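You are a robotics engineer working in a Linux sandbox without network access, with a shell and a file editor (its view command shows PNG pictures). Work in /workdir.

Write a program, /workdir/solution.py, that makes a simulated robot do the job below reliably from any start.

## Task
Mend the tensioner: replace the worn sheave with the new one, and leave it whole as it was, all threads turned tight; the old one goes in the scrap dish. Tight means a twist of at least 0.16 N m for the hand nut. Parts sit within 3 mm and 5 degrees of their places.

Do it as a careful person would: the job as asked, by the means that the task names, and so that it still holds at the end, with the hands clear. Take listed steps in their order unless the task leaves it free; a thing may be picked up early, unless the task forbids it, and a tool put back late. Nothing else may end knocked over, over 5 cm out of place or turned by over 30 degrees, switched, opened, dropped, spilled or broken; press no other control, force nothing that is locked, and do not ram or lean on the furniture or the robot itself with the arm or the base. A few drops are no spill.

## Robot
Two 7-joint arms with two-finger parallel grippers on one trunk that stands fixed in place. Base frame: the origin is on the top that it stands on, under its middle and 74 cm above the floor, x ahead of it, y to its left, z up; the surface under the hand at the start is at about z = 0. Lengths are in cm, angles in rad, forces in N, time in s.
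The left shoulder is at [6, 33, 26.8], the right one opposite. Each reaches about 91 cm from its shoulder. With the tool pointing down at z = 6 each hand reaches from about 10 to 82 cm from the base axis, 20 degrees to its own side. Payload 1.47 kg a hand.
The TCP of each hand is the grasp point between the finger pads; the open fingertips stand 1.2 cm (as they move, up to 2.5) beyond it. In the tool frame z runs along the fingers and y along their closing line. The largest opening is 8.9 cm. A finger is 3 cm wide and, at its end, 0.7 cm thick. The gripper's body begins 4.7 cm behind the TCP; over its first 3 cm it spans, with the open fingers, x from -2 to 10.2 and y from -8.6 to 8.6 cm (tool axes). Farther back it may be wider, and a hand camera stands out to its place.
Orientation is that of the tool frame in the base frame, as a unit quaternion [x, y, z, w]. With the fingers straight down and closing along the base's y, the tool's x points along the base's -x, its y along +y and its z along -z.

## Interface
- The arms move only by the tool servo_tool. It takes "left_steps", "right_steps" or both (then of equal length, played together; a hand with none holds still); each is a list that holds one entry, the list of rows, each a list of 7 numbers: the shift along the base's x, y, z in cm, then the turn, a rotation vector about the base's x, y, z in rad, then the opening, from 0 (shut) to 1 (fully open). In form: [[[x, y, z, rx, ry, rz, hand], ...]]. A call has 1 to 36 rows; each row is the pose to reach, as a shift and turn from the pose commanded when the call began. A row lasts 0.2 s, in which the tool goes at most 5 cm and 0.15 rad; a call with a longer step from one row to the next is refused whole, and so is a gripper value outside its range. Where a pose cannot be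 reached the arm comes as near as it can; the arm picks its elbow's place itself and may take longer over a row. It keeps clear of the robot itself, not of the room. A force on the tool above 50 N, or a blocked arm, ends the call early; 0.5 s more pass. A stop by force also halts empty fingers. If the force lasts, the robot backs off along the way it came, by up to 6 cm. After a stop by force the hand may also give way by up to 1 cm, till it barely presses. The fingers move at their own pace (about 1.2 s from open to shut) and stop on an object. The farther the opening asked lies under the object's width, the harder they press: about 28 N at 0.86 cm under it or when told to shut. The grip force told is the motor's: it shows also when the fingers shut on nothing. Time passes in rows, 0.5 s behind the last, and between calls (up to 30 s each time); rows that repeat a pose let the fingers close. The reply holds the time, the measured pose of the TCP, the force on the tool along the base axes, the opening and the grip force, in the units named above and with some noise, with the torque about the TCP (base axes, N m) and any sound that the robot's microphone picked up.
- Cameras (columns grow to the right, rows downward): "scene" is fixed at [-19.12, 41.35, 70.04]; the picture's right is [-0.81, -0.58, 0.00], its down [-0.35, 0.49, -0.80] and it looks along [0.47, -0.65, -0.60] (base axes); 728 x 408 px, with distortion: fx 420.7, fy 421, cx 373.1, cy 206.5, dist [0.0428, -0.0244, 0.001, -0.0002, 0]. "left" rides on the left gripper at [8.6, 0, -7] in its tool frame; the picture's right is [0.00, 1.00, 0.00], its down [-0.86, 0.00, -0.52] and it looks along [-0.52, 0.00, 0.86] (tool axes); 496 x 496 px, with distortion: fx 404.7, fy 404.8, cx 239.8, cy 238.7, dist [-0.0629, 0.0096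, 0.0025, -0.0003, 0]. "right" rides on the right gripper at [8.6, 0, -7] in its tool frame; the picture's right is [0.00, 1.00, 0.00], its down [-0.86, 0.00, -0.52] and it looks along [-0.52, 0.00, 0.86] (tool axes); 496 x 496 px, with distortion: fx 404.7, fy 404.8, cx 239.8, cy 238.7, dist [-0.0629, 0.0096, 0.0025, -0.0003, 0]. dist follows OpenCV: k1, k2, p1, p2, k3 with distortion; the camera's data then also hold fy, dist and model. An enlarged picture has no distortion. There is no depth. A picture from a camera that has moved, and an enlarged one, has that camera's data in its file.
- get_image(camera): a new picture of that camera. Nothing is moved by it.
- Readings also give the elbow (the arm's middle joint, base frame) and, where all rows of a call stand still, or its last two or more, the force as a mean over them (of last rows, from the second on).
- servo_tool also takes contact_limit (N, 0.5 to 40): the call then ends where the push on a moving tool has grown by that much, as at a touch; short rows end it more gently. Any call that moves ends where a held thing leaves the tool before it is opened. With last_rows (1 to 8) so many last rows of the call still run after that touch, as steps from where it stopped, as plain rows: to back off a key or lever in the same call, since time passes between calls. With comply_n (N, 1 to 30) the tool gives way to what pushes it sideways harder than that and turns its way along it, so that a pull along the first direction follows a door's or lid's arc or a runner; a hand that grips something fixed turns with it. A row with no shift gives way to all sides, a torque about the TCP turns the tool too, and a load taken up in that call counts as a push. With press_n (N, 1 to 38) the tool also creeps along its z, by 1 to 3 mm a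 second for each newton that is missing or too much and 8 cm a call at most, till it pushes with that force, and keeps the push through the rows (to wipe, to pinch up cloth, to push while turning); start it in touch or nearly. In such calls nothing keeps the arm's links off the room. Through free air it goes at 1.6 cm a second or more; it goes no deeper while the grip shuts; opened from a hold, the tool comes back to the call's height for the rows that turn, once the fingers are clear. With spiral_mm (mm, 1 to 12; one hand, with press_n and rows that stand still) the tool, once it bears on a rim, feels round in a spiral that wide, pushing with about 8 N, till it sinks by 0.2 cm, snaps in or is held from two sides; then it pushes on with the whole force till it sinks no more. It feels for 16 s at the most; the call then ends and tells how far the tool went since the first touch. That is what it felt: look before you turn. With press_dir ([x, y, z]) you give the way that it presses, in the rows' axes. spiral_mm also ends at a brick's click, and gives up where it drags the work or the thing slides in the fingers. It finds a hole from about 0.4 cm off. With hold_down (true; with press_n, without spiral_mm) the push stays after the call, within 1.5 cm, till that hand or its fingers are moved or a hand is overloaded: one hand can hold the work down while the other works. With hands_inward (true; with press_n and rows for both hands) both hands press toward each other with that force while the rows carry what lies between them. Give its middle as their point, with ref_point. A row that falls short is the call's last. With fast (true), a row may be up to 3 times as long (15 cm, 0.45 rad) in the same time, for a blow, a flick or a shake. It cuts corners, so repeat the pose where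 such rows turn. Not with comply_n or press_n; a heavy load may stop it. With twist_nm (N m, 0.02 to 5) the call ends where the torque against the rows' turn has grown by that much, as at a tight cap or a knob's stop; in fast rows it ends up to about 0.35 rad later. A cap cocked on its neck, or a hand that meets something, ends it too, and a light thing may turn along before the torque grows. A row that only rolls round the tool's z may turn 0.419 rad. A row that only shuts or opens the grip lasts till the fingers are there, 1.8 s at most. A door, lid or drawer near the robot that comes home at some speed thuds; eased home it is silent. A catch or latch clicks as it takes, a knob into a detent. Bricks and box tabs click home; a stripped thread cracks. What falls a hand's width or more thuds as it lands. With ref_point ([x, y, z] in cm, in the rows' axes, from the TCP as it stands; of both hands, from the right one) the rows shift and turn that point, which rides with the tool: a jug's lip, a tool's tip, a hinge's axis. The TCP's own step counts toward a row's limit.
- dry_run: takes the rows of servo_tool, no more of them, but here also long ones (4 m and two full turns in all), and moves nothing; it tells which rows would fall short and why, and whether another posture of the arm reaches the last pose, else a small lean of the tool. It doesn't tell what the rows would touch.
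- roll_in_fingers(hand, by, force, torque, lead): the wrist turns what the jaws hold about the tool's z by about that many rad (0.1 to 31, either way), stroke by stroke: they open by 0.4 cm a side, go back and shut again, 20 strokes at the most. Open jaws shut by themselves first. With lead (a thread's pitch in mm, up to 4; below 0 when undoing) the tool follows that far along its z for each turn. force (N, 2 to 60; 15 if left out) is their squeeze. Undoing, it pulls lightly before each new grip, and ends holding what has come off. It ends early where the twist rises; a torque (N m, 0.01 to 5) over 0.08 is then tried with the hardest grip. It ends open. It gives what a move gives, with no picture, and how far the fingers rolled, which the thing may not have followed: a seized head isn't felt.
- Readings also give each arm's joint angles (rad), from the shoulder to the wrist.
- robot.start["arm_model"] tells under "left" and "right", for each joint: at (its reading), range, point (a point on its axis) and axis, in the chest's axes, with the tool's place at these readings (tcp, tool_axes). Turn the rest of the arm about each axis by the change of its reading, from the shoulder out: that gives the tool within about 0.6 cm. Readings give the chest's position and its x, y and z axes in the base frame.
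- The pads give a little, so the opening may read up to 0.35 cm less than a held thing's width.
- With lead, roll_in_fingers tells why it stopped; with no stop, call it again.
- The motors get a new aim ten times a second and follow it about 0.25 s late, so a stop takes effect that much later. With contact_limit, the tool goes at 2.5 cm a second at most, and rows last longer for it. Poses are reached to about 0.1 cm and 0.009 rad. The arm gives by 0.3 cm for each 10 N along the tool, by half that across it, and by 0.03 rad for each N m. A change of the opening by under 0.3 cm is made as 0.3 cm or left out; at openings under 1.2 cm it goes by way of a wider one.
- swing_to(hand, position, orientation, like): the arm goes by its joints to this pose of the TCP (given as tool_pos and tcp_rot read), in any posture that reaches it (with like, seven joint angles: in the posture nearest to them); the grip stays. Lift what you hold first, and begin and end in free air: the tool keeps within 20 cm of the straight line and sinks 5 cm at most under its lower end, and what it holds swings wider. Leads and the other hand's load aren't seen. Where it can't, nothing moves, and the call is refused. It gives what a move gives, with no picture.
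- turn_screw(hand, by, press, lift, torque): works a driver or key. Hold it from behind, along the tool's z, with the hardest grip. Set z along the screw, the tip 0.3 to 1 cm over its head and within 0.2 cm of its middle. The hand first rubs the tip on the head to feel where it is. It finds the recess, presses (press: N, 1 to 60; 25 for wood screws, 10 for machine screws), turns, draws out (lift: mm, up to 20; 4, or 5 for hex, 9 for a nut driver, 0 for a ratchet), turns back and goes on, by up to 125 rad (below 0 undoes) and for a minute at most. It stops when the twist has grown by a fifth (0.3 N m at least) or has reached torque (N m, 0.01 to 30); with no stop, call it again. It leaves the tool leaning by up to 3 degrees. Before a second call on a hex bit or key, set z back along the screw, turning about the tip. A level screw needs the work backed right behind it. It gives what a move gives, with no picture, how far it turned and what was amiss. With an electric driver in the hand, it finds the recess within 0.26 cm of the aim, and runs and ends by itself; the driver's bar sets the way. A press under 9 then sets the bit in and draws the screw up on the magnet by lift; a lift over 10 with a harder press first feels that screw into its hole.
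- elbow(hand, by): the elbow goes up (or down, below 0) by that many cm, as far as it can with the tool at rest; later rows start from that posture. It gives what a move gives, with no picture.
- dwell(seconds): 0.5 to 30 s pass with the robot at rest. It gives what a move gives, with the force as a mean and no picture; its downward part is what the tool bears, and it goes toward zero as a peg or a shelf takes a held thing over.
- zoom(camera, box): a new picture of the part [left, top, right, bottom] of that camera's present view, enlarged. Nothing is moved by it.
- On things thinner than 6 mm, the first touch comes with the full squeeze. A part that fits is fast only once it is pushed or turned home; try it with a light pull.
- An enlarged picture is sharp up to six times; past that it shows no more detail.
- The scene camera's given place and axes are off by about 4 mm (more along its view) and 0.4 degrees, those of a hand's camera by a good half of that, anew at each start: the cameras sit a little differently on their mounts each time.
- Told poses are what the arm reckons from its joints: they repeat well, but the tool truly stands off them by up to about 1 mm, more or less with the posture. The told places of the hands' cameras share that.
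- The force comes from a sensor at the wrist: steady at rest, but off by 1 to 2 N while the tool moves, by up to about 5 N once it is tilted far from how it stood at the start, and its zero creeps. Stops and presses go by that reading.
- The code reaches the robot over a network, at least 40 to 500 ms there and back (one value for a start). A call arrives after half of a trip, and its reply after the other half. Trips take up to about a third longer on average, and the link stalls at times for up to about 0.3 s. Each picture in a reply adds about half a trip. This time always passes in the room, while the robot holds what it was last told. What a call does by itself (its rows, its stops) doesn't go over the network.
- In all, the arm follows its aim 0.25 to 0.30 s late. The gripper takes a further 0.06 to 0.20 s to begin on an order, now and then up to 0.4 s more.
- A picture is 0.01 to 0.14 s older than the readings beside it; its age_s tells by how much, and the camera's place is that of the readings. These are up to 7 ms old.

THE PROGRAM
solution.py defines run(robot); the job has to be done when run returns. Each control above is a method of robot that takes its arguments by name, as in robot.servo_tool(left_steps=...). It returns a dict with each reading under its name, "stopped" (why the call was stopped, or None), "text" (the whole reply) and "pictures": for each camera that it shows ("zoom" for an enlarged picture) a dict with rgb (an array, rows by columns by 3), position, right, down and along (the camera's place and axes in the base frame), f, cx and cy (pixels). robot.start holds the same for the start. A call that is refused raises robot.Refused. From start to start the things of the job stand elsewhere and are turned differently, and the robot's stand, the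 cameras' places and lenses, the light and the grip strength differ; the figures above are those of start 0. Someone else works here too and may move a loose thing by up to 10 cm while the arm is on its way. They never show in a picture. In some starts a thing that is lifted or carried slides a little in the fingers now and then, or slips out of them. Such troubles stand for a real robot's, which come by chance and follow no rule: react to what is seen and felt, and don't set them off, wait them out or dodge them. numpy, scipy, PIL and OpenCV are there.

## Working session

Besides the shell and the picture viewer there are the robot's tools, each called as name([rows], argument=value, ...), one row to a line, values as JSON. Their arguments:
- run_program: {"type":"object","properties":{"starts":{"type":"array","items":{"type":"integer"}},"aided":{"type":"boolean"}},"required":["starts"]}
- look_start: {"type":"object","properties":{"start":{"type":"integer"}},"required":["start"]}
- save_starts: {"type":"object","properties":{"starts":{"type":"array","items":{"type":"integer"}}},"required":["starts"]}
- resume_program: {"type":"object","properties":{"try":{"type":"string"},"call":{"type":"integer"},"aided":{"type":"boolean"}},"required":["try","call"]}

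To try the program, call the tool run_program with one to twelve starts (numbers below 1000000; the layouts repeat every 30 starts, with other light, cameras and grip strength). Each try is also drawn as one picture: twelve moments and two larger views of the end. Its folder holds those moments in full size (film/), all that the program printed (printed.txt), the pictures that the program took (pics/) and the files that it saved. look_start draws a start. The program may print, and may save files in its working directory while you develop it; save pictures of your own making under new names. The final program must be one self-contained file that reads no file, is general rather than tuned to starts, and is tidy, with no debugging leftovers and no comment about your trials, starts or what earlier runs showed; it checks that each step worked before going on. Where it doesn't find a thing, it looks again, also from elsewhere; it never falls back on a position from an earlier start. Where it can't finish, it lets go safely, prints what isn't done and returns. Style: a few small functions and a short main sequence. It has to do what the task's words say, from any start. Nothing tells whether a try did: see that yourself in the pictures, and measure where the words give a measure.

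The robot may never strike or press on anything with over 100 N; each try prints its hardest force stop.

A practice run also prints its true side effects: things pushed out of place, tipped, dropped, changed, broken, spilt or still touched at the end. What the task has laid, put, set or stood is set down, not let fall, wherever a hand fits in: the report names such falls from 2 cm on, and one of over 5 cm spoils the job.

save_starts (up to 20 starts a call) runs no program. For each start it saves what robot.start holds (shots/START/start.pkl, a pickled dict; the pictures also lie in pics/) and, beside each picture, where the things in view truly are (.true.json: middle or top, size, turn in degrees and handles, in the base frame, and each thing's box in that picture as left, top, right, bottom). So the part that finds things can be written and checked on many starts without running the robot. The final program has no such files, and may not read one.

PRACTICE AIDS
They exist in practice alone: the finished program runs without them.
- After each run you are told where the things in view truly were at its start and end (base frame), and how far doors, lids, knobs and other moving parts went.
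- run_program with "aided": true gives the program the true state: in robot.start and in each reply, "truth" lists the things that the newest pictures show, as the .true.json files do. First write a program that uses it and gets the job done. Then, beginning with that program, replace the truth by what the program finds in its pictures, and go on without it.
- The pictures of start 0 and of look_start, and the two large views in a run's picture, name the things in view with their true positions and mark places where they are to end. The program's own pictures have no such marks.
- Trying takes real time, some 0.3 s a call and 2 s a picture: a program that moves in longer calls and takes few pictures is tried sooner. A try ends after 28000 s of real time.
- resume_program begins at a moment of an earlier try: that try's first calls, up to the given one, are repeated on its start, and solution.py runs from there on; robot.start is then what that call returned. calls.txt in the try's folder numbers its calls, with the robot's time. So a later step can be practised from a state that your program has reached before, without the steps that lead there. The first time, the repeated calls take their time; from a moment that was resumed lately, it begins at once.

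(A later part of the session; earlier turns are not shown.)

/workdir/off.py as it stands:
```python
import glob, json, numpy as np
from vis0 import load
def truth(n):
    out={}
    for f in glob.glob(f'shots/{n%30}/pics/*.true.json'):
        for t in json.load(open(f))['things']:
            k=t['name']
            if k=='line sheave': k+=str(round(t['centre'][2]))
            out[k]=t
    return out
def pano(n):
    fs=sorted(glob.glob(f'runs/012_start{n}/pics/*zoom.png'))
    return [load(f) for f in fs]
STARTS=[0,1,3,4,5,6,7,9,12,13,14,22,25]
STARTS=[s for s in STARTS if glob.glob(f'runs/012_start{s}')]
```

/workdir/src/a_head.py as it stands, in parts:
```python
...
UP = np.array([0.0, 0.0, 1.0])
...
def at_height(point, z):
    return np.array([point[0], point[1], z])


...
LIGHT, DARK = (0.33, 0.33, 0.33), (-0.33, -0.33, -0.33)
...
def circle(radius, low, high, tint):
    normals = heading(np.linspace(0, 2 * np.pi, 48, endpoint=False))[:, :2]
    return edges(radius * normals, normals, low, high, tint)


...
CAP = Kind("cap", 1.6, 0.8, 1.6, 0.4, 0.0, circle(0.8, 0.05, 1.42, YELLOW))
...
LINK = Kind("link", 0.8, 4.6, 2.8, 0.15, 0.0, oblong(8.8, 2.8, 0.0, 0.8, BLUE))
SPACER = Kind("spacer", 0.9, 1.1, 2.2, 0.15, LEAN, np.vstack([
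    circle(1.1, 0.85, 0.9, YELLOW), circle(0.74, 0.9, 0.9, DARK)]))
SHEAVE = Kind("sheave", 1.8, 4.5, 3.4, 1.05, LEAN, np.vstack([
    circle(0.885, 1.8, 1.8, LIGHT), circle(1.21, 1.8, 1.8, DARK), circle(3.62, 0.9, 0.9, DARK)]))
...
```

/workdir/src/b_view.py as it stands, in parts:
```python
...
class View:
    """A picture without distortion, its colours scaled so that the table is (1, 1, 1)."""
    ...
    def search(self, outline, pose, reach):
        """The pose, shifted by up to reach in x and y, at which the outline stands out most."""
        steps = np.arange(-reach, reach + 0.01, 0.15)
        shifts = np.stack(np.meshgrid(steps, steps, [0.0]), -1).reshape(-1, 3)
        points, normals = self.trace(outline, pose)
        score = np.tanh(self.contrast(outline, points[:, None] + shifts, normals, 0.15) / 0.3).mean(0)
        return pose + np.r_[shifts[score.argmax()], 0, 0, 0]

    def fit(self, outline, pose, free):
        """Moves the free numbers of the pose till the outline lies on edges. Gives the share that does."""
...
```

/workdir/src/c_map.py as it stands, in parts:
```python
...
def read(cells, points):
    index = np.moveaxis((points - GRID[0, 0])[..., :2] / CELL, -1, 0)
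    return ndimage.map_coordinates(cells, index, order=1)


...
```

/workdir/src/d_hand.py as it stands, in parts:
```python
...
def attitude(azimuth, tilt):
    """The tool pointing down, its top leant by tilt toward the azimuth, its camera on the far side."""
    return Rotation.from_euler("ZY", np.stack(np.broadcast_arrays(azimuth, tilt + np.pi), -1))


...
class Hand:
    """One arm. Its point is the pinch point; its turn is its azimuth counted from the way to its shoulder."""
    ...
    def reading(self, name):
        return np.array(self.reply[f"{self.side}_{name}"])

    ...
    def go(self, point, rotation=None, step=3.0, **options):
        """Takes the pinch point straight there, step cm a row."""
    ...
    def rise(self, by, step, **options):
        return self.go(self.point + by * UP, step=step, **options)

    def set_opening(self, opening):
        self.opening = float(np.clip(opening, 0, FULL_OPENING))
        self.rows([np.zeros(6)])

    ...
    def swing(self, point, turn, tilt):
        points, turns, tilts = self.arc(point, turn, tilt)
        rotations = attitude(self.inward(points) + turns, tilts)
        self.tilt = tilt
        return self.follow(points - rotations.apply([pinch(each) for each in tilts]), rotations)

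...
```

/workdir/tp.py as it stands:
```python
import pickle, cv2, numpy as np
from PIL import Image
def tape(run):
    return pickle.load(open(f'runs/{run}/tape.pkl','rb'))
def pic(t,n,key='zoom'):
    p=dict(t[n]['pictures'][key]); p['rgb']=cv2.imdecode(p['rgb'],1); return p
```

```bash
cd /workdir; cat runs/019_start17/log.txt
```

```text
spiral [ 28.03 -14.94  13.75] [-1.5  0.6  4.9] [ 0.08  0.01 -0.01] 3.35 j7 0.695 67 896.2 the left tool went since the first touch: [0.03, 0.01, 0.0]
turned [ 28.06 -14.99  13.63] [ 0.6 -4.2  2.5] [ 0.04 -0.07  0.02] 3.35 j7 -2.175 75 898.5 
back [ 28.17 -14.85  13.48] [ 0.5 -0.2  0. ] [ 0.04  0.06 -0.02] 3.96 j7 2.381 84 903.0 
shut [ 28.1  -14.81  13.47] [-0.1 -0.5  0.5] [ 0.13  0.09 -0.02] 3.35 j7 2.382 87 904.6 
turned [ 27.9  -14.86  13.33] [-3.8 -2.7  0.3] [0.1  0.19 0.02] 3.35 j7 -2.077 97 907.7 
back [ 28.14 -14.77  13.32] [ 0.   0.  -0.1] [ 0.01  0.   -0.01] 3.93 j7 2.494 106 912.3 
shut [ 28.12 -14.77  13.32] [-1.7  1.3  1. ] [0.07 0.05 0.  ] 3.41 j7 2.485 108 913.5 
turned [ 27.87 -14.84  13.19] [-3.7 -2.   0. ] [0.09 0.12 0.  ] 3.41 j7 -2.063 115 916.7 
back [ 28.19 -14.79  13.2 ] [-0.1 -0.2  0.2] [ 0.04 -0.03  0.  ] 4.0 j7 2.51 123 921.3 
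shut [ 28.1  -14.75  13.24] [-1.8  1.2  1.1] [0.1  0.06 0.  ] 3.35 j7 2.508 126 922.6 
turned [ 27.86 -14.85  13.08] [-4.2 -2.7  0.1] [0.11 0.   0.  ] 3.35 j7 -2.073 135 925.8 
back [ 28.17 -14.85  13.14] [ 0.4 -0.6  0.1] [ 0.1   0.06 -0.01] 3.96 j7 2.505 142 930.5 
shut [ 28.12 -14.79  13.15] [-1.7  1.3  1.1] [ 0.06  0.08 -0.01] 3.31 j7 2.506 145 931.8 
turned [ 27.88 -14.86  12.98] [-3.8 -1.7  0.3] [0.06 0.08 0.01] 3.31 j7 -2.079 154 935.0 
back [ 28.19 -14.75  13.12] [ 0.2 -0.4  0.3] [ 0.07  0.02 -0.01] 3.96 j7 2.498 163 939.6 
shut [ 28.13 -14.75  13.  ] [-1.8  1.7  1.2] [0.05 0.04 0.  ] 3.35 j7 2.498 166 940.5 
turned [ 27.84 -14.82  12.87] [-4.5 -2.7  0.1] [0.03 0.17 0.01] 3.35 j7 -2.082 186 943.7 
back [ 28.18 -14.82  12.96] [ 0.3 -0.3  0.4] [ 0.06  0.04 -0.02] 3.96 j7 2.499 198 948.8 
shut [ 28.11 -14.78  12.95] [-2.   1.3  1. ] [ 0.06  0.04 -0.01] 3.41 j7 2.498 202 949.8 
turned [ 27.88 -14.83  12.84] [-4.  -2.   0.1] [0.07 0.17 0.02] 3.41 j7 -2.08 224 952.9 
back [ 28.15 -14.8   12.81] [ 0.1  0.  -0.2] [ 0.    0.02 -0.01] 3.96 j7 2.503 237 957.5 
shut [ 28.09 -14.81  12.85] [-1.5  1.7  1. ] [ 0.1   0.21 -0.01] 3.35 j7 2.501 244 958.8 
roll [ 28.05 -14.95  12.71] [ 0.1 -0.1  0.2] [0.03 0.01 0.  ] 5.04 j7 0.417 368 987.5 fingers rolled: 6.126 | strokes: 4 | stopped: the twist at the wrist rose to the torque asked for
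cap [28.63  1.44 -0.02] [ 0.2 -0.2  0.2] [ 0.04  0.02 -0.01] 1.6 j7 0.571 396 998.6 
touch [ 28.03 -14.97  14.94] [ 0.9 -0.3 -0.1] [0.05 0.   0.  ] 1.6 j7 0.593 425 1007.1 stopped in row 12 (left hand): the force on the tool changed by as much as was asked; the commanded pose now lies on the
push [ 28.02 -15.    14.96] [ 2.5 -1.3  1.1] [ 0.02 -0.04  0.  ] 1.6 j7 0.595 429 1008.0 
push [ 28.02 -15.    14.92] [ 2.7 -1.4  1.1] [ 0.03 -0.05  0.  ] 1.6 j7 0.595 432 1008.8 
push [ 28.04 -14.97  14.72] [ 2.8 -1.3  0.6] [ 0.01 -0.05  0.  ] 1.6 j7 0.597 434 1009.5 
push [ 28.04 -14.98  14.64] [ 2.8 -1.6  0.5] [ 0.   -0.05  0.  ] 1.6 j7 0.597 437 1010.3 
push [ 28.03 -14.99  14.57] [ 2.5 -1.2  1.8] [ 0.03 -0.07  0.  ] 1.6 j7 0.599 439 1011.1 
push [ 28.04 -15.    14.57] [ 2.4 -0.3  3.8] [ 0.05 -0.04  0.  ] 1.6 j7 0.599 441 1011.9 
push [ 28.04 -15.02  14.57] [1.9 0.4 5.7] [ 0.09 -0.05  0.  ] 1.6 j7 0.599 444 1012.6 
push [ 28.04 -15.04  14.57] [1.6 1.4 7.6] [ 0.11 -0.03  0.  ] 1.6 j7 0.6 447 1013.4 
push [ 28.06 -15.05  14.55] [1.4 2.4 9.5] [ 0.14 -0.01  0.  ] 1.6 j7 0.6 450 1014.2 
push [ 28.07 -15.07  14.55] [ 0.8  2.  10.9] [0.1  0.01 0.  ] 1.6 j7 0.599 453 1014.9 
push [ 28.08 -15.07  14.55] [ 0.4  2.6 12.8] [0.13 0.01 0.  ] 1.6 j7 0.599 456 1015.7 
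push [ 28.08 -15.07  14.55] [ 0.1  3.6 14.8] [0.18 0.03 0.  ] 1.6 j7 0.599 458 1016.5 
relax [ 28.07 -15.04  14.56] [ 1.3 -0.4  5.6] [ 0.04 -0.02  0.  ] 1.6 j7 0.597 464 1017.8 
top [ 28.06 -14.99  14.58] [0.2 0.1 1. ] [ 0.06  0.02 -0.01] 0.0 j7 0.585 484 1026.6 stopped in row 19 (left hand): the force on the tool changed by as much as was asked; the commanded pose now lies on the
push [ 28.06 -14.99  14.57] [0.  0.5 2.7] [ 0.07  0.   -0.01] 0.0 j7 0.585 487 1027.4 
push [ 28.07 -15.    14.57] [-0.1  1.2  4.8] [ 0.09  0.03 -0.01] 0.0 j7 0.585 489 1028.1 
push [ 28.08 -15.01  14.56] [-0.5  2.2  6.7] [ 0.12  0.04 -0.01] 0.0 j7 0.585 491 1028.9 
push [ 28.08 -15.01  14.56] [0.4 1.9 8.2] [ 0.11  0.02 -0.01] 0.0 j7 0.586 495 1029.7 
push [ 28.08 -15.02  14.55] [-1.1  4.  10.3] [0.16 0.07 0.  ] 0.0 j7 0.586 497 1030.5 
push [ 28.08 -15.03  14.55] [-0.4  3.8 11.7] [ 0.16  0.04 -0.01] 0.0 j7 0.586 500 1031.2 
push [ 28.08 -15.03  14.55] [-0.5  4.6 13.7] [ 0.18  0.06 -0.01] 0.0 j7 0.588 502 1032.0 
push [ 28.07 -15.03  14.54] [-0.9  5.5 15.6] [ 0.2   0.06 -0.01] 0.0 j7 0.588 505 1032.8 
push [ 28.07 -15.03  14.54] [-1.3  6.5 17.3] [ 0.23  0.07 -0.01] 0.0 j7 0.588 507 1033.5 
push [ 28.07 -15.03  14.54] [-1.3  6.4 17.3] [ 0.24  0.07 -0.01] 0.0 j7 0.588 509 1034.3 
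push [ 28.07 -15.04  14.53] [-1.5  7.4 19.2] [ 0.27  0.09 -0.01] 0.0 j7 0.588 512 1035.1 
push [ 28.08 -15.04  14.55] [-2.1  8.3 21. ] [ 0.31  0.09 -0.01] 0.0 j7 0.59 515 1035.9 
push [ 28.09 -15.04  14.55] [-2.5  7.7 22.5] [ 0.3   0.12 -0.01] 0.0 j7 0.595 517 1036.7 
push [ 28.09 -15.02  14.46] [-2.8  9.9 23.3] [ 0.36  0.15 -0.03] 0.0 j7 0.597 519 1037.5 heard: snap
push [ 28.09 -15.01  14.46] [-3.1  8.7 24.2] [ 0.33  0.16 -0.03] 0.0 j7 0.595 522 1038.2 
push [ 28.09 -15.02  14.46] [-3.5  9.3 25.9] [ 0.36  0.16 -0.03] 0.0 j7 0.595 524 1039.0 
regrip [ 28.02 -14.95  14.6 ] [0.9 0.4 0.7] [ 0.06  0.02 -0.02] 1.6 j7 0.595 541 1046.2 
pull [ 28.02 -14.95  14.6 ] [1.  0.7 0.6] [ 0.06  0.   -0.03] 1.6 j7 0.595 543 1047.0 
pull [ 28.02 -14.95  14.6 ] [ 1.1 -0.8 -2.1] [ 0.02  0.01 -0.02] 1.6 j7 0.593 545 1047.7 
pull [ 28.03 -14.96  14.6 ] [ 1.1 -1.5 -5.1] [-0.05  0.05 -0.03] 1.6 j7 0.592 547 1048.5 
pull [ 28.03 -14.95  14.62] [ 0.9 -1.9 -7.4] [ 0.02 -0.01 -0.01] 1.6 j7 0.593 550 1049.3 
pull [ 28.03 -14.95  14.63] [  1.2  -2.8 -10.1] [-0.01  0.01  0.01] 1.6 j7 0.593 553 1050.1 
pull [ 28.03 -14.96  14.64] [  1.5  -3.6 -12. ] [-0.06 -0.02  0.01] 1.6 j7 0.593 555 1050.8 
pull [ 28.03 -14.95  14.64] [  1.9  -4.4 -13.8] [-0.1  -0.04  0.  ] 1.6 j7 0.592 558 1051.6 
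pull [ 28.01 -14.97  14.66] [  2.3  -5.5 -15.7] [-0.09 -0.06  0.  ] 1.6 j7 0.592 561 1052.4 
pull [ 28.01 -14.97  14.67] [  2.7  -6.8 -17.8] [-0.1  -0.06 -0.01] 1.6 j7 0.592 563 1053.1 
pull [ 28.   -14.95  14.7 ] [  3.   -7.4 -19.2] [-0.11 -0.06 -0.01] 1.6 j7 0.59 566 1053.9 
```

```bash
cd /workdir; grep -l pop runs/*/printed.txt; for r in 006 007; do grep -B14 -A2 pop runs/${r}_start17/printed.txt | cut -c1-220 | head -40; done; python3 - <<'EOF'
from tp import *
t=tape('015_start17')
for n in (50,51): print(n, t[n]['left_grip_force'], t[n]['text'][-200:])
EOF
```

```text
50 28.0 7]
right_elbow: [-9.9, -29.9, 51.82]
left joints allow a turn about the tool's z of: [3.491, -2.793]
chest position: [0.02, 0.01, 26.81]
chest axes: [[1.0, 0.0, 0.0], [0.0, 1.0, 0.0], [0.0, 0.0, 1.0]]
51 27.8 bow: [-9.9, -29.9, 51.82]
left joints allow a turn about the tool's z of: [3.491, -2.618]
chest position: [0.02, 0.01, 26.81]
chest axes: [[1.0, 0.0, 0.0], [0.0, 1.0, 0.0], [0.0, 0.0, 1.0]]
heard: pop
```

```bash
cd /workdir; cat e2.py; for r in 006 007 008; do echo == $r; head -30 runs/${r}_start17/printed.txt | cut -c1-200; done
```

```text
def run(robot):
    a = Arm(robot, 'right'); l = Arm(robot,'left')
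    l.move([25, 25, 40])
    for p,y in (([28,-33,30],0),([28,-15,22],0),([28,-15,19],0),([28.1,-15,19],0),([28.1,-15.1,19],0),([28.1,-15.1,19.1],0),([28,-15,22],1.57),([28,-15,22],0)):
        a.move(p, down(y)); a.show('move')
        for t in (0.5,1,3):
            a.dwell(t); a.show('   dwell')
    # cap
    a.move([28,-15,20], w=3.0)
    a.z(14.9+tip(1.6), step=1, hold=2); a.show('at cap')
    robot.get_image(camera='right')
    a.move(w=1.0); a.show('grip cap'); a.dwell(); a.show()
    robot.zoom(camera='right', box=[140,220,340,420])
    for i in range(12):
        a.z(a.cp[2]+0.1, hold=1); a.show('pull')
        if a.force[2] < -25: break
    a.z(21, step=1); a.show('up'); a.tail()
    robot.get_image(camera='right')
    robot.zoom(camera='right', box=[140,220,340,420])
== 006
{'stopped': None, 'text': 'every row is in reach', 'every row is in reach': '', 'pictures': {}}
{'stopped': None, 'text': 'left hand would fall short: row 4, 5, 6, 7, 8, 9, 10, 11, 12 (row 4: the arm is stretched; short by 2.1 cm and 0.017 rad; no clear posture reaches the last pose from here)',
 t 7.7 pos [ 30.01 -10.01  35.03] err [ 0.01 -0.01  0.03] rv [-0.004  0.001 -0.003] F [-0.2 -0.1  0.2] T [0.01, -0.02, 0.0] w 8.88 g 0.1 stop 
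   >> left joints allow a turn about the tool's z of: [0.175, -6.283]
[-0.007, 1.063, 2.004, 1.543, -1.03, 1.957, -2.957] [30.6, 28.42, 42.99]
 t 8.9 pos [ 29.77 -10.76  33.08] err [1.77 4.24 8.08] rv [0.009 0.002 1.317] F [0.  0.1 0.1] T [-0.01, -0.01, 0.01] w 8.88 g 0.1 stop 
   >> left hand out of reach, approached as far as the arm can: row 3 (row 3: joint 7 at its end (1 is at the shoulder); short by 0.8 cm and 0.14 rad) | left joints allow a turn about the tool's z of:
[0.344, 1.534, 2.428, 1.531, -1.548, 2.431, -3.06] [32.29, 19.89, 31.81]
 t 12.9 pos [ 29.7  -10.71  33.09] err [1.7  4.29 8.09] rv [-0.008 -0.002  1.314] F [ 0.1 -0.2 -0.1] T [0.03, 0.01, 0.0] w 8.88 g 0.0 stop 
   >> left joints allow a turn about the tool's z of: [2.269, -3.665]
[0.325, 1.529, 2.414, 1.553, -1.536, 2.41, -0.702] [32.48, 20.39, 31.99]
 t 14.6 pos [ 29.74 -10.73  33.17] err [1.74 4.27 8.17] rv [-0.537  0.529  1.081] F [ 0.8 -0.3  0.2] T [0.0, 0.06, -0.02] w 4.04 g 0.1 stop 
   >> left joints allow a turn about the tool's z of: [2.269, -4.014]
[0.072, 1.712, 2.384, 2.213, -1.892, 2.155, -0.696] [35.19, 27.29, 26.39]
== 007
a t 5.9 pos [ 28.01 -15.03  25.02] err [ 0.01 -0.03  0.02] rv [0.004 0.    0.004] F [ 0.1 -0.2  0.1] T [0.02, 0.0, -0.01] w 8.88 g 0.1 stop 
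   >> left joints allow a turn about the tool's z of: [3.491, -2.618]
[0.969, 0.188, 0.19, 1.747, -0.038, 1.213, 0.386] [11.2, 23.71, 54.59]
b t 7.5 pos [ 28.   -14.98  25.05] err [0.   0.02 0.05] rv [ 0.    -0.002 -0.003] F [ 0.7 -0.3  0.1] T [0.0, 0.04, -0.01] w 4.04 g 0.1 stop 
   >> left joints allow a turn about the tool's z of: [3.84, -2.269]
[0.939, -0.129, 0.23, 2.334, -0.485, 0.412, 0.782] [5.79, 31.2, 56.5]
c t 9.3 pos [ 27.96 -14.96  25.05] err [-0.04  0.04  0.05] rv [ 0.001  0.002 -0.001] F [ 0.1 -0.5  0.4] T [0.06, 0.01, 0.0] w 3.04 g 0.0 stop 
   >> left joints allow a turn about the tool's z of: [3.491, -2.618]
[0.962, 0.183, 0.195, 1.756, -0.035, 1.208, 0.38] [11.1, 23.9, 54.69]
at cap t 11.9 pos [ 28.   -14.97  17.42] err [ 0.     0.03  -0.018] rv [-0.    -0.    -0.001] F [ 0.  -0.1  0.1] T [0.01, 0.0, 0.0] w 3.04 g 0.1 stop 
grip cap t 13.3 pos [ 28.01 -14.96  17.43] err [ 0.01   0.04  -0.008] rv [-0.    -0.    -0.001] F [0.4 0.4 0.3] T [0.01, 0.01, 0.01] w 1.6 g 23.3 stop 
set cap t 21.8 pos [25.04  0.01  2.95] err [0.04 0.01 0.  ] rv [-0.002  0.001 -0.001] F [-0.2 -0.2  0.5] T [0.01, -0.02, 0.01] w 1.6 g 23.9 stop stopped in row 10 (left hand): the force on the tool ch
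   >> left joints allow a turn about the tool's z of: [3.491, -2.793] | stopped in row 10 (left hand): the force on the tool changed by as much as was asked; the commanded pose now lies on the row's l
[0.93, 0.122, 0.113, 2.576, -0.03, 0.443, 0.283] [10.79, 25.62, 55.18]
at nut t 29.7 pos [ 27.98 -14.94  15.75] err [-0.02   0.06   0.017] rv [ 0.003 -0.003  0.001] F [-0.1  0.   0.3] T [-0.01, -0.02, 0.0] w 4.6 g 0.1 stop 
   >> left joints allow a turn about the tool's z of: [4.014, -2.793]
[0.942, 0.269, 0.216, 1.918, -0.073, 0.963, 0.408] [12.59, 22.12, 53.7]
roll t 75.9 pos [ 28.02 -14.95  15.87] err [0.02  0.05  0.137] rv [ 0.001  0.002 -0.011] F [ 0.1 -0.2  0. ] T [0.03, 0.02, 0.0] w 5.08 g 0.1 stop 
   >> fingers rolled: -6.283 | strokes: 5
[0.831, 0.276, 0.335, 1.915, -0.11, 0.969, 0.421] [13.31, 22.4, 53.61]
[{'name': 'line sheave', 'centre': [28.0, -15.0, 3.1], 'size': [9.0, 9.0, 1.8], 'yaw': -90.0, 'tilt': 0, 'foot_top_z': [2.2, 4.0]}, {'name': 'new sheave', 'centre': [35.3, 22.3, 0.9], 'size': [9.0, 9.
roll t 113.6 pos [ 28.03 -14.97  15.98] err [0.03  0.03  0.247] rv [-0.002 -0.004 -0.016] F [-0.1 -0.3  0.3] T [0.04, -0.01, 0.01] w 5.08 g 0.0 stop 
   >> fingers rolled: -6.283 | strokes: 4
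[0.773, 0.279, 0.4, 1.916, -0.134, 0.969, 0.435] [13.7, 22.7, 53.62]
[{'name': 'line sheave', 'centre': [28.0, -15.0, 3.1], 'size': [9.0, 9.0, 1.8], 'yaw': -90.0, 'tilt': 0, 'foot_top_z': [2.2, 4.0]}, {'name': 'new sheave', 'centre': [35.3, 22.3, 0.9], 'size': [9.0, 9.
roll t 151.7 pos [ 27.97 -14.94  16.16] err [-0.03   0.06   0.427] rv [ 0.002 -0.016 -0.011] F [ 0.  -0.2  0.2] T [0.02, 0.0, 0.01] w 5.08 g 0.1 stop 
   >> fingers rolled: -6.283 | strokes: 4
[0.749, 0.276, 0.433, 1.92, -0.159, 0.97, 0.459] [13.69, 22.8, 53.7]
[{'name': 'line sheave', 'centre': [28.0, -15.0, 3.1], 'size': [9.0, 9.0, 1.8], 'yaw': -90.0, 'tilt': 0, 'foot_top_z': [2.2, 4.0]}, {'name': 'new sheave', 'centre': [35.3, 22.3, 0.9], 'size': [9.0, 9.
== 008
roll t 218.2 pos [ 27.98 -14.95  16.47] err [-0.02  0.05  0.33] rv [-0.001 -0.013 -0.009] F [-0.1 -0.3  0.2] T [0.04, 0.0, 0.01] w 5.08 g 0.0 stop 
   >> fingers rolled: -12.566 | strokes: 6
[0.721, 0.276, 0.461, 1.915, -0.161, 0.979, 0.463] [13.81, 23.01, 53.68]
[('hand nut', [28.0, -15.0, 14.3], -90.0, 0)]
roll t 255.7 pos [ 28.04 -14.89  17.16] err [0.04 0.11 0.69] rv [ 0.006 -0.005  2.276] F [-0.2 -0.5 -0.1] T [0.07, -0.03, 0.01] w 3.41 g 27.7 stop it has come off its thread and is still held
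   >> fingers rolled: -8.552 | strokes: 4 | stopped: it has come off its thread and is still held
[0.955, 0.253, 0.201, 1.894, -0.058, 1.007, 2.67] [12.3, 22.3, 53.91]
[('hand nut', [28.0, -15.0, 15.0], 41.0, 0)]
```

```bash
cd /workdir && cat > x2.py <<'EOF'
def LOG(*a, **k): pass
def run(robot):
    np.set_printoptions(precision=2, suppress=True, linewidth=200)
    f = open('log.txt','w')
    tr = {t['name']: t for t in robot.start['truth']}
    if 'thread cap' not in tr: print('no cap seen'); return
    c = np.array(tr['thread cap']['centre'], float)
    h = Hand(robot, 'left'); o = Hand(robot, 'right')
    o.rise(3,3); o.go(np.array([25,-55,45.]))
    h.reply = o.reply
    g = 0.4
    def show(tag): print(tag, h.point - g*UP, h.force, h.width, h.reading('grip_force'), h.reply.get('heard'), file=f, flush=True)
    h.opening = 3.0
    h.swing(at_height(c, 35), 0.3, 0.0); h.go(at_height(c, 18)); rot = attitude(h.azimuth, 0.0)
    h.go(at_height(c, 14.9), rot, 0.3); h.set_opening(0.0); show('grip'); G = h.reading('grip_force')
    most = 0
    for k in range(30):
        h.rise(0.08, 0.2); show('pull'); most = max(most, -h.force[2])
        if 'pop' in h.reply['text']: break
    popped = 'pop' in h.reply['text']; z = h.point[2] - g
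    h.go(at_height(c, 14.4+g), rot, 0.1, contact_limit=3)
    h.set_opening(3.0); h.rise(3, 1); h.set_opening(0.0); g = 1.52
    h.go(at_height(c, 14.3+g), rot, 0.1, contact_limit=3); push = 0
    for k in range(30):
        h.rise(-0.12, 0.2); show('push'); push = max(push, h.force[2])
        if 'snap' in h.reply['text'] or push > 44: break
    print('grip', G, 'pull', most, popped, round(z,2), 'push', push, 'snap' in h.reply['text'])
    h.rise(3,1)
EOF
cat src/a_head.py src/b_view.py src/c_map.py src/d_hand.py x2.py > solution.py
```

```text
(no output)
```

run_program(starts=[0,1,3,4,5,6,7,9], aided=true)

```text
start 0: the program ran to its end; ended at 41 s after 25 calls; force stops 0; side effects: none; picture: runs/020_start0/film.png
truly, at the start (base frame, cm): line sheave middle [28.0, -15.0, 3.1], turned -90.0 degrees; new sheave middle [13.4, 5.4, 0.9], turned 66.0 degrees; line sheave middle [28.0, -15.0, 8.5], turned -90.0 degrees; line sheave middle [28.0, -15.0, 11.2], turned -90.0 degrees; guard link middle [30.8, -15.0, 12.4], turned -90.0 degrees; hand nut middle [28.0, -15.0, 13.7], turned -90.0 degrees; thread cap middle [28.0, -15.0, 15.3], turned -90.0 degrees; worn sheave middle [28.0, -15.0, 5.8], turned -90.0 degrees; scrap dish inside top [29.0, -50.0, 0.4], turned -90.0 degrees; scrap dish middle [29.0, -50.0, 1.5], turned -90.0 degrees; leaflet middle [51.3, -17.0, 13.3], turned -90.0 degrees
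truly, at the end (base frame, cm): line sheave middle [28.0, -15.0, 3.1], turned -90.0 degrees; new sheave middle [13.4, 5.4, 0.9], turned 66.0 degrees; line sheave middle [28.0, -15.0, 8.5], turned -90.0 degrees; line sheave middle [28.0, -15.0, 11.2], turned -90.0 degrees; guard link middle [30.8, -15.0, 12.4], turned -90.0 degrees; hand nut middle [28.0, -15.0, 13.7], turned -90.0 degrees; thread cap middle [28.0, -15.0, 15.3], turned -90.0 degrees; worn sheave middle [28.0, -15.0, 5.8], turned -90.0 degrees; scrap dish inside top [29.0, -50.0, 0.4], turned -90.0 degrees; leaflet middle [51.3, -17.0, 13.3], turned -90.0 degrees; scrap dish middle [29.0, -50.0, 1.5], turned -90.0 degrees
grip 28.3 pull 8.9 True 15.04 push 14.3 True

start 1: the program ran to its end; ended at 63 s after 38 calls; force stops 0; side effects: none; picture: runs/020_start1/film.png
truly, at the start (base frame, cm): line sheave middle [28.0, -15.0, 3.1], turned -90.0 degrees; new sheave middle [24.3, 25.9, 0.9], turned 75.0 degrees; line sheave middle [28.0, -15.0, 8.5], turned -90.0 degrees; line sheave middle [28.0, -15.0, 11.2], turned -90.0 degrees; guard link middle [30.8, -15.0, 12.4], turned -90.0 degrees; hand nut middle [28.0, -15.0, 13.7], turned -90.0 degrees; thread cap middle [28.0, -15.0, 15.3], turned -90.0 degrees; worn sheave middle [28.0, -15.0, 5.8], turned -90.0 degrees; scrap dish inside top [29.0, -50.0, 0.4], turned -90.0 degrees; scrap dish middle [29.0, -50.0, 1.5], turned -90.0 degrees; leaflet middle [55.2, -18.4, 13.3], turned -70.0 degrees
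truly, at the end (base frame, cm): line sheave middle [28.0, -15.0, 3.1], turned -90.0 degrees; new sheave middle [24.3, 25.9, 0.9], turned 75.0 degrees; line sheave middle [28.0, -15.0, 8.5], turned -90.0 degrees; line sheave middle [28.0, -15.0, 11.2], turned -90.0 degrees; guard link middle [30.8, -15.0, 12.4], turned -90.0 degrees; hand nut middle [28.0, -15.0, 13.7], turned -90.0 degrees; thread cap middle [28.0, -15.0, 15.3], turned -89.0 degrees; worn sheave middle [28.0, -15.0, 5.8], turned -90.0 degrees; scrap dish inside top [29.0, -50.0, 0.4], turned -90.0 degrees; leaflet middle [55.2, -18.4, 13.3], turned -70.0 degrees; scrap dish middle [29.0, -50.0, 1.5], turned -90.0 degrees
grip 27.3 pull 18.5 True 15.58 push 25.6 True

start 3: the program ran to its end; ended at 44 s after 28 calls; force stops 0; side effects: none; picture: runs/020_start3/film.png
truly, at the start (base frame, cm): line sheave middle [37.5, -19.1, 3.1], turned -45.0 degrees; new sheave middle [10.1, 6.2, 0.9], turned 148.0 degrees; line sheave middle [37.5, -19.1, 8.5], turned -45.0 degrees; line sheave middle [37.5, -19.1, 11.2], turned -45.0 degrees; guard link middle [39.5, -17.1, 12.4], turned -45.0 degrees; hand nut middle [37.5, -19.1, 13.7], turned -45.0 degrees; thread cap middle [37.5, -19.1, 15.3], turned -45.0 degrees; worn sheave middle [37.5, -19.1, 5.8], turned -45.0 degrees; scrap dish inside top [62.9, -43.1, 0.4], turned -45.0 degrees; leaflet middle [50.2, 0.0, 13.3], turned -39.0 degrees; scrap dish middle [62.9, -43.1, 1.5], turned -45.0 degrees
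truly, at the end (base frame, cm): line sheave middle [37.5, -19.1, 3.1], turned -45.0 degrees; new sheave middle [10.1, 6.2, 0.9], turned 148.0 degrees; line sheave middle [37.5, -19.1, 8.5], turned -45.0 degrees; line sheave middle [37.5, -19.1, 11.2], turned -45.0 degrees; guard link middle [39.5, -17.1, 12.4], turned -45.0 degrees; hand nut middle [37.5, -19.1, 13.7], turned -45.0 degrees; thread cap middle [37.5, -19.1, 15.3], turned -45.0 degrees; worn sheave middle [37.5, -19.1, 5.8], turned -45.0 degrees; scrap dish inside top [62.9, -43.1, 0.4], turned -45.0 degrees; leaflet middle [50.2, 0.0, 13.3], turned -39.0 degrees; scrap dish middle [62.9, -43.1, 1.5], turned -45.0 degrees
grip 27.7 pull 11.2 True 14.97 push 16.7 True

start 4: the program ran to its end; ended at 41 s after 30 calls; force stops 0; side effects: none; picture: runs/020_start4/film.png
truly, at the start (base frame, cm): line sheave middle [28.0, -20.0, 3.1], turned -90.0 degrees; new sheave middle [36.4, 2.2, 0.9], turned 7.0 degrees; line sheave middle [28.0, -20.0, 8.5], turned -90.0 degrees; line sheave middle [28.0, -20.0, 11.2], turned -90.0 degrees; guard link middle [30.8, -20.0, 12.4], turned -90.0 degrees; hand nut middle [28.0, -20.0, 13.7], turned -90.0 degrees; thread cap middle [28.0, -20.0, 15.3], turned -90.0 degrees; worn sheave middle [28.0, -20.0, 5.8], turned -90.0 degrees; scrap dish inside top [29.0, -55.0, 0.4], turned -90.0 degrees; scrap dish middle [29.0, -55.0, 1.5], turned -90.0 degrees; leaflet middle [55.6, -15.5, 13.3], turned -91.0 degrees
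truly, at the end (base frame, cm): line sheave middle [28.0, -20.0, 3.1], turned -90.0 degrees; new sheave middle [36.4, 2.2, 0.9], turned 7.0 degrees; line sheave middle [28.0, -20.0, 8.5], turned -90.0 degrees; line sheave middle [28.0, -20.0, 11.2], turned -90.0 degrees; guard link middle [30.8, -20.0, 12.4], turned -90.0 degrees; hand nut middle [28.0, -20.0, 13.7], turned -90.0 degrees; thread cap middle [28.0, -20.0, 15.3], turned -90.0 degrees; worn sheave middle [28.0, -20.0, 5.8], turned -90.0 degrees; scrap dish inside top [29.0, -55.0, 0.4], turned -90.0 degrees; leaflet middle [55.6, -15.5, 13.3], turned -91.0 degrees; scrap dish middle [29.0, -55.0, 1.5], turned -90.0 degrees
grip 27.8 pull 9.5 True 15.3 push 14.8 True

start 5: the program ran to its end; ended at 52 s after 31 calls; force stops 0; side effects: none; picture: runs/020_start5/film.png
truly, at the start (base frame, cm): line sheave middle [55.0, 2.0, 3.1], turned -180.0 degrees; new sheave middle [62.3, 14.5, 0.9], turned -16.0 degrees; line sheave middle [55.0, 2.0, 8.5], turned -180.0 degrees; line sheave middle [55.0, 2.0, 11.2], turned -180.0 degrees; guard link middle [55.0, -0.8, 12.4], turned -180.0 degrees; hand nut middle [55.0, 2.0, 13.7], turned -180.0 degrees; thread cap middle [55.0, 2.0, 15.3], turned -180.0 degrees; worn sheave middle [55.0, 2.0, 5.8], turned -180.0 degrees; scrap dish inside top [20.0, 1.0, 0.4], turned -180.0 degrees; leaflet middle [61.2, -21.1, 13.3], turned -168.0 degrees; scrap dish middle [20.0, 1.0, 1.5], turned -180.0 degrees
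truly, at the end (base frame, cm): line sheave middle [55.0, 2.0, 3.1], turned -180.0 degrees; new sheave middle [62.3, 14.5, 0.9], turned -16.0 degrees; line sheave middle [55.0, 2.0, 8.5], turned -180.0 degrees; line sheave middle [55.0, 2.0, 11.2], turned -180.0 degrees; guard link middle [55.0, -0.8, 12.4], turned -180.0 degrees; hand nut middle [55.0, 2.0, 13.7], turned -180.0 degrees; thread cap middle [55.0, 2.0, 15.3], turned 179.0 degrees; worn sheave middle [55.0, 2.0, 5.8], turned -180.0 degrees; scrap dish inside top [20.0, 1.0, 0.4], turned -180.0 degrees; leaflet middle [61.2, -21.1, 13.3], turned -168.0 degrees; scrap dish middle [20.0, 1.0, 1.5], turned -180.0 degrees
grip 28.0 pull 14.5 True 15.08 push 21.1 True

start 6: the program ran to its end; ended at 43 s after 29 calls; force stops 0; side effects: none; picture: runs/020_start6/film.png
truly, at the start (base frame, cm): line sheave middle [23.0, -10.0, 3.1], turned -90.0 degrees; new sheave middle [26.2, 15.3, 0.9], turned -123.0 degrees; line sheave middle [23.0, -10.0, 8.5], turned -90.0 degrees; line sheave middle [23.0, -10.0, 11.2], turned -90.0 degrees; guard link middle [25.8, -10.0, 12.4], turned -90.0 degrees; hand nut middle [23.0, -10.0, 13.7], turned -90.0 degrees; thread cap middle [23.0, -10.0, 15.3], turned -90.0 degrees; worn sheave middle [23.0, -10.0, 5.8], turned -90.0 degrees; scrap dish inside top [24.0, -45.0, 0.4], turned -90.0 degrees; leaflet middle [51.1, -2.4, 13.3], turned -91.0 degrees; scrap dish middle [24.0, -45.0, 1.5], turned -90.0 degrees
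truly, at the end (base frame, cm): line sheave middle [23.0, -10.0, 3.1], turned -90.0 degrees; new sheave middle [26.2, 15.3, 0.9], turned -123.0 degrees; line sheave middle [23.0, -10.0, 8.5], turned -90.0 degrees; line sheave middle [23.0, -10.0, 11.2], turned -90.0 degrees; guard link middle [25.8, -10.0, 12.4], turned -90.0 degrees; hand nut middle [23.0, -10.0, 13.7], turned -90.0 degrees; thread cap middle [23.0, -10.0, 15.3], turned -91.0 degrees; worn sheave middle [23.0, -10.0, 5.8], turned -90.0 degrees; scrap dish inside top [24.0, -45.0, 0.4], turned -90.0 degrees; leaflet middle [51.1, -2.4, 13.3], turned -91.0 degrees; scrap dish middle [24.0, -45.0, 1.5], turned -90.0 degrees
grip 27.9 pull 11.8 True 14.99 push 21.6 True

start 7: the program ran to its end; ended at 51 s after 37 calls; force stops 0; side effects: none; picture: runs/020_start7/film.png
truly, at the start (base frame, cm): line sheave middle [28.0, -20.0, 3.1], turned -90.0 degrees; line sheave middle [28.0, -20.0, 8.5], turned -90.0 degrees; line sheave middle [28.0, -20.0, 11.2], turned -90.0 degrees; guard link middle [30.8, -20.0, 12.4], turned -90.0 degrees; hand nut middle [28.0, -20.0, 13.7], turned -90.0 degrees; thread cap middle [28.0, -20.0, 15.3], turned -90.0 degrees; worn sheave middle [28.0, -20.0, 5.8], turned -90.0 degrees; scrap dish inside top [29.0, -55.0, 0.4], turned -90.0 degrees; scrap dish middle [29.0, -55.0, 1.5], turned -90.0 degrees; leaflet middle [51.9, -31.2, 13.3], turned -96.0 degrees
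truly, at the end (base frame, cm): line sheave middle [28.0, -20.0, 3.1], turned -90.0 degrees; line sheave middle [28.0, -20.0, 8.5], turned -90.0 degrees; line sheave middle [28.0, -20.0, 11.2], turned -90.0 degrees; guard link middle [30.8, -20.0, 12.4], turned -90.0 degrees; hand nut middle [28.0, -20.0, 13.7], turned -90.0 degrees; thread cap middle [28.0, -20.0, 15.3], turned -89.0 degrees; worn sheave middle [28.0, -20.0, 5.8], turned -90.0 degrees; scrap dish inside top [29.0, -55.0, 0.4], turned -90.0 degrees; leaflet middle [51.9, -31.2, 13.3], turned -96.0 degrees; scrap dish middle [29.0, -55.0, 1.5], turned -90.0 degrees
grip 28.0 pull 17.0 True 15.15 push 23.9 True

start 9: the program ran to its end; ended at 53 s after 40 calls; force stops 0; side effects: none; picture: runs/020_start9/film.png
truly, at the start (base frame, cm): line sheave middle [55.0, 2.0, 3.1], turned -180.0 degrees; new sheave middle [76.8, -6.9, 0.9], turned 23.0 degrees; line sheave middle [55.0, 2.0, 8.5], turned -180.0 degrees; line sheave middle [55.0, 2.0, 11.2], turned -180.0 degrees; guard link middle [55.0, -0.8, 12.4], turned -180.0 degrees; hand nut middle [55.0, 2.0, 13.7], turned -180.0 degrees; thread cap middle [55.0, 2.0, 15.3], turned -180.0 degrees; worn sheave middle [55.0, 2.0, 5.8], turned -180.0 degrees; scrap dish inside top [20.0, 1.0, 0.4], turned -180.0 degrees; scrap dish middle [20.0, 1.0, 1.5], turned -180.0 degrees
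truly, at the end (base frame, cm): line sheave middle [55.0, 2.0, 3.1], turned -180.0 degrees; new sheave middle [76.8, -6.9, 0.9], turned 23.0 degrees; line sheave middle [55.0, 2.0, 8.5], turned -180.0 degrees; line sheave middle [55.0, 2.0, 11.2], turned -180.0 degrees; guard link middle [55.0, -0.8, 12.4], turned -180.0 degrees; hand nut middle [55.0, 2.0, 13.7], turned -180.0 degrees; thread cap middle [55.0, 2.0, 15.3], turned 175.0 degrees; worn sheave middle [55.0, 2.0, 5.8], turned -180.0 degrees; scrap dish inside top [20.0, 1.0, 0.4], turned -180.0 degrees; leaflet middle [66.5, -28.8, 13.3], turned 178.0 degrees; scrap dish middle [20.0, 1.0, 1.5], turned -180.0 degrees
grip 27.7 pull 15.7 True 15.65 push 21.9 True
```

```bash
cd /workdir; nproc
```

```text
2
```

```bash
cd /workdir; for s in 1 9; do grep -v push runs/020_start$s/log.txt; done
```

```text
grip [ 27.99 -14.96  14.47] [0.2 0.3 0.1] 1.59 27.3 None
pull [ 27.98 -14.96  14.47] [0.4 0.4 0.2] 1.59 27.9 None
pull [ 27.98 -14.96  14.47] [ 0.7 -0.7 -2.2] 1.59 27.5 None
pull [ 27.98 -14.96  14.48] [ 0.6 -0.9 -5. ] 1.59 27.6 None
pull [ 27.99 -14.96  14.48] [ 0.7 -1.6 -8.2] 1.59 27.8 None
pull [ 27.99 -14.97  14.49] [ 0.7 -1.  -8.6] 1.59 28.2 None
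pull [ 28.   -14.97  14.49] [  0.9  -1.6 -10.5] 1.59 28.5 None
pull [ 28.   -14.98  14.49] [  1.1  -2.5 -13.4] 1.59 27.7 None
pull [ 28.   -14.98  14.49] [  1.7  -3.5 -15.4] 1.59 27.7 None
pull [ 27.99 -14.98  14.5 ] [  1.6  -3.3 -15.1] 1.59 27.9 None
pull [ 27.99 -14.98  14.5 ] [  2.   -4.4 -17.1] 1.59 27.5 None
pull [ 27.99 -14.98  14.5 ] [  2.3  -5.1 -18.5] 1.59 27.7 None
pull [ 28.05 -15.06  15.58] [-0.1  0.2  0.1] 1.59 27.6 pop
grip [55.05  2.05 14.52] [0.2 2.4 0.6] 1.61 27.7 None
pull [55.05  2.04 14.52] [0.5 2.8 0.2] 1.61 27.8 None
pull [55.04  2.05 14.52] [ 1.3  2.3 -1.5] 1.61 28.7 None
pull [55.04  2.05 14.52] [ 1.4  2.4 -1.6] 1.61 28.0 None
pull [55.04  2.05 14.52] [ 2.1  1.9 -3.1] 1.61 28.1 None
pull [55.04  2.05 14.52] [ 2.9  1.5 -4.6] 1.61 27.6 None
pull [55.04  2.05 14.52] [ 3.7  1.  -6.1] 1.61 27.6 None
pull [55.04  2.05 14.52] [ 4.5  0.5 -7.8] 1.61 27.4 None
pull [55.04  2.05 14.52] [ 4.5  0.5 -7.8] 1.61 27.4 None
pull [55.04  2.05 14.52] [ 5.3  0.  -9.2] 1.61 28.0 None
pull [55.04  2.05 14.53] [  5.9  -0.2 -10.7] 1.61 27.4 None
pull [55.04  2.05 14.53] [  6.8  -0.7 -12.3] 1.61 28.0 None
pull [55.03  2.05 14.53] [  6.4  -0.6 -12.3] 1.61 27.6 None
pull [55.02  2.06 14.53] [  7.6  -1.3 -14.1] 1.61 28.1 None
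pull [55.02  2.06 14.53] [  8.5  -1.8 -15.7] 1.61 28.7 None
pull [54.99  2.02 15.65] [ 0.1 -0.2  0. ] 1.61 27.5 pop
```

```bash
cd /workdir && cat > n2.py <<'EOF'
exec(open('src/a_head.py').read()); exec(open('src/b_view.py').read())
from tp import *
np.set_printoptions(precision=2,suppress=True,linewidth=200)
t=tape('015_start17'); table=np.array([117,121,131.])
def view(n):
    p=pic(t,n); R=Rotation.from_quat(t[n-1]['left_tcp_rot'])
    ax=np.array([p[k] for k in('right','down','along')])
    R0=Rotation.from_quat([0,1,0,0]); ax0=np.array([[0,1,0],[-.857,0,-.515],[-.515,0,.857]])
    return View(p,table,ax0@np.array([-0.11,0.2,0])),R
def test(name,o,cases,free=(0,1,2)):
    print(name)
    for n,c in cases:
        v,R=view(n); p0=np.r_[c[:3],0,0,c[3] if len(c)>3 else 0]
        s=v.search(o,p0,0.6)
        a,m=v.fit(o,s,[f for f in free if f in(0,1,5)]); b,m2=v.fit(o,s,free)
        print('  ',n,'fixed',a[:3]-p0[:3],round(m,2),'free',b-p0,round(m2,2))
nut=[(63,[28.03,-14.97,13]),(329,[13.56,-12.22,0]),(336,[27.94,-14.82,16.15]),(340,[28.04,-15.0,15.0])]
for r,lo,hi in((1.66,0.5,1.4),(1.65,0.45,1.4),(1.67,0.55,1.38),(1.68,0.55,1.35)): test(f'nut {r} {lo} {hi}',circle(r,lo,hi,DARK),nut)
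test('cap',CAP.outline,[(47,[28.03,-14.97,14.5]),(347,[28.56,1.44,0]),(354,[28.0,-14.96,16.23]),(359,[28.01,-15.01,15.14])])
test('spacer',SPACER.outline,[(116,[28.04,-14.93,9.4]),(264,[46.46,22.51,0]),(271,[28.15,-14.87,16.22]),(275,[28.04,-14.9,14.54])])
test('link',LINK.outline,[(85,[30.8,-15,12.05,0]),(308,[25.66,-31.5,0,-.87]),(316,[30.75,-15.04,16.25,0]),(320,[30.8,-14.9,14.64,0])],(0,1,2,3,4,5))
test('link',LINK.outline,[(85,[30.8,-15,12.05,0]),(308,[25.66,-31.5,0,-.87]),(316,[30.75,-15.04,16.25,0]),(320,[30.8,-14.9,14.64,0])],(0,1,2,5))
test('sheave',SHEAVE.outline,[(101,[28,-14.9,10.3]),(286,[36,1.53,0]),(293,[27.95,-14.86,16.25])],(0,1,2,3,4))
EOF
python3 n2.py; python3 -c "
from off import *
for k,v in truth(17).items():
    if 'dish' in k or 'leaf' in k: print(k,v)"; cat t7.py
```

```text
nut 1.66 0.5 1.4
   63 fixed [-0.  0.  0.] 0.81 free [-0.06  0.06 -0.09  0.    0.    0.  ] 0.92
   329 fixed [ 0.02 -0.02  0.  ] 0.98 free [-0.01  0.04 -0.08  0.    0.    0.  ] 0.98
   336 fixed [ 0.03 -0.03  0.  ] 0.96 free [ 0.05 -0.05  0.04  0.    0.    0.  ] 0.98
   340 fixed [ 0.01 -0.02  0.  ] 0.88 free [ 0.11 -0.1   0.13  0.    0.    0.  ] 0.98
nut 1.65 0.45 1.4
   63 fixed [-0.01  0.01  0.  ] 0.81 free [-0.08  0.07 -0.1   0.    0.    0.  ] 0.83
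   329 fixed [ 0.01 -0.01  0.  ] 1.0 free [-0.01  0.04 -0.06  0.    0.    0.  ] 0.96
   336 fixed [ 0.02 -0.02  0.  ] 0.94 free [ 0.03 -0.03  0.02  0.    0.    0.  ] 0.96
   340 fixed [-0.01 -0.    0.  ] 0.81 free [ 0.1  -0.09  0.14  0.    0.    0.  ] 0.96
nut 1.67 0.55 1.38
   63 fixed [-0.01  0.    0.  ] 0.9 free [-0.03  0.04 -0.04  0.    0.    0.  ] 0.94
   329 fixed [ 0.02 -0.02  0.  ] 0.96 free [ 0.    0.03 -0.06  0.    0.    0.  ] 0.96
   336 fixed [ 0.04 -0.03  0.  ] 1.0 free [ 0.1  -0.09  0.09  0.    0.    0.  ] 1.0
   340 fixed [ 0.01 -0.    0.  ] 0.73 free [ 0.13 -0.13  0.16  0.    0.    0.  ] 0.96
nut 1.68 0.55 1.35
   63 fixed [-0.02  0.02  0.  ] 0.9 free [-0.04  0.04 -0.04  0.    0.    0.  ] 0.94
   329 fixed [ 0.01 -0.    0.  ] 0.96 free [-0.    0.04 -0.07  0.    0.    0.  ] 0.98
   336 fixed [ 0.02 -0.01  0.  ] 1.0 free [ 0.09 -0.09  0.1   0.    0.    0.  ] 1.0
   340 fixed [-0.02  0.02  0.  ] 0.73 free [ 0.11 -0.12  0.16  0.    0.    0.  ] 0.85
cap
   47 fixed [ 0.   -0.01  0.  ] 1.0 free [ 0.12 -0.12  0.24  0.    0.    0.  ] 1.0
   347 fixed [-0.01  0.    0.  ] 1.0 free [-0.01  0.01 -0.01  0.    0.    0.  ] 1.0
   354 fixed [ 0. -0.  0.] 0.96 free [ 0.04 -0.03  0.05  0.    0.    0.  ] 0.92
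   359 fixed [-0. -0.  0.] 0.92 free [ 0.02 -0.03  0.04  0.    0.    0.  ] 0.92
spacer
   116 fixed [ 0. -0.  0.] 0.78 free [-0.01  0.   -0.05  0.    0.    0.  ] 0.78
   264 fixed [ 0.01 -0.    0.  ] 0.81 free [-0.02 -0.   -0.16  0.    0.    0.  ] 0.8
   271 fixed [ 0.   -0.01  0.  ] 0.89 free [-0.01  0.   -0.07  0.    0.    0.  ] 0.92
   275 fixed [ 0. -0.  0.] 0.8 free [-0.01  0.01 -0.11  0.    0.    0.  ] 0.88
link
   85 fixed [-0.15 -0.01  0.  ] 0.75 free [0.11 0.   0.07 0.01 0.04 0.  ] 0.75
   308 fixed [-0.   -0.01  0.  ] 0.78 free [ 0.06 -0.09  0.08  0.    0.   -0.  ] 0.78
   316 fixed [-0. -0.  0.] 0.88 free [ 0.03 -0.    0.05  0.   -0.    0.  ] 0.89
   320 fixed [ 0. -0.  0.] 0.91 free [ 0.01 -0.    0.02  0.    0.    0.  ] 0.91
link
   85 fixed [-0.15 -0.01  0.  ] 0.75 free [-0.06 -0.01  0.08  0.    0.    0.  ] 0.75
   308 fixed [-0.   -0.01  0.  ] 0.78 free [ 0.05 -0.07  0.07  0.    0.   -0.  ] 0.78
   316 fixed [-0. -0.  0.] 0.88 free [ 0.02 -0.01  0.03  0.    0.    0.  ] 0.89
   320 fixed [ 0. -0.  0.] 0.91 free [ 0.03 -0.01  0.05  0.    0.    0.  ] 0.91
sheave
   101 fixed [-0.   -0.01  0.  ] 0.84 free [-0.01  0.   -0.04  0.01  0.    0.  ] 0.84
   286 fixed [ 0.   -0.01  0.  ] 0.92 free [-0.   -0.   -0.01  0.    0.    0.  ] 0.92
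   293 fixed [ 0.01 -0.01  0.  ] 0.83 free [ 0.   -0.   -0.01  0.    0.01  0.  ] 0.84
scrap dish inside {'name': 'scrap dish inside', 'top': [29.0, -50.0, 0.4], 'size': [13.4, 13.4], 'yaw': -90.0}
leaflet {'name': 'leaflet', 'centre': [52.4, -10.9, 13.3], 'size': [42.0, 19.3, 26.5], 'yaw': -94.0, 'tilt': 0, 'foot_top_z': [0.0, 26.5], 'box': [-24, 135, 430, 502]}
scrap dish {'name': 'scrap dish', 'centre': [29.0, -50.0, 1.5], 'size': [14.0, 14.0, 3.0], 'yaw': -90.0, 'tilt': 0, 'foot_top_z': [0.0, 3.0]}
from off import *
import types,sys,time
exec(open('solution.py').read())
ims=[]
for n in STARTS:
    ps=pano(n); vs=[]
    for side in (0,1):
        P=ps[8*side:8*side+8]; ref=np.median([p['rgb'][:200:4,::4] for p in P],(0,1,2)); vs+=[View(p,ref,np.zeros(3)) for p in P]
    t=time.time(); b=Bench(vs); R=types.SimpleNamespace(start=None); hands=[Hand(R,'left'),Hand(R,'right')]
    sp=Part(SHEAVE,b.spare); b.loose.append(sp); out=[]
    _DEV['f']=open('/dev/null','w')
    h=choose_worker(hands,b); hp=hands[h is hands[0]]
    fl=at_height(b.dish,1.45)
    for k,z in STACK[::-1][:8]:
        b.top=z
        if z==4.9 and h.best_turn(b,fl,LEAN)[1]>1: break
        p=Part(k,None); p.place,tn=free_spot(b,k,h,hp if z==4.9 else None)
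        out.append('%.1f/%d/%.1f'%(h.ease(b,p.place[None]+k.grip*UP,np.array([tn]),k.tilt)[0],span(p.place-h.shoulder),tn)); b.loose.append(p)
    print(n,h.side,round(h.usual_turn,2),*out,'spare',np.array(h.best_turn(b,sp.place+UP,LEAN))[:2],'dish',np.array([h.best_turn(b,fl,LEAN)[:2],hp.best_turn(b,fl,LEAN)[:2]]).ravel(),'relay',np.array(hp.best_turn(b,p.place+UP,LEAN))[:2],round(time.time()-t,1))
    im=np.dstack([(np.minimum(b.to_tall,1)+np.minimum(b.room,1))*90]*3).astype(np.uint8).copy()
    px=lambda p:(int((p[1]+90)*2),int((p[0]+15)*2))
    for p in b.loose: cv2.circle(im,px(p.place),int(p.kind.radius*2),{'cap':(255,255,0),'nut':(0,0,0),'link':(0,0,255),'spacer':(0,160,0)}.get(p.kind.name,(255,128,0) if p is not sp else (255,0,255)),-1)
    for x in hands: cv2.circle(im,px(x.shoulder),4,(255,0,0),-1)
    cv2.circle(im,px(b.axle),9,(255,128,0),1)
    ims.append(im[::-1,::-1])
Image.fromarray(np.vstack([np.hstack(ims[i:i+4]) for i in (0,4,8)])).save('tmp/m.png')
```

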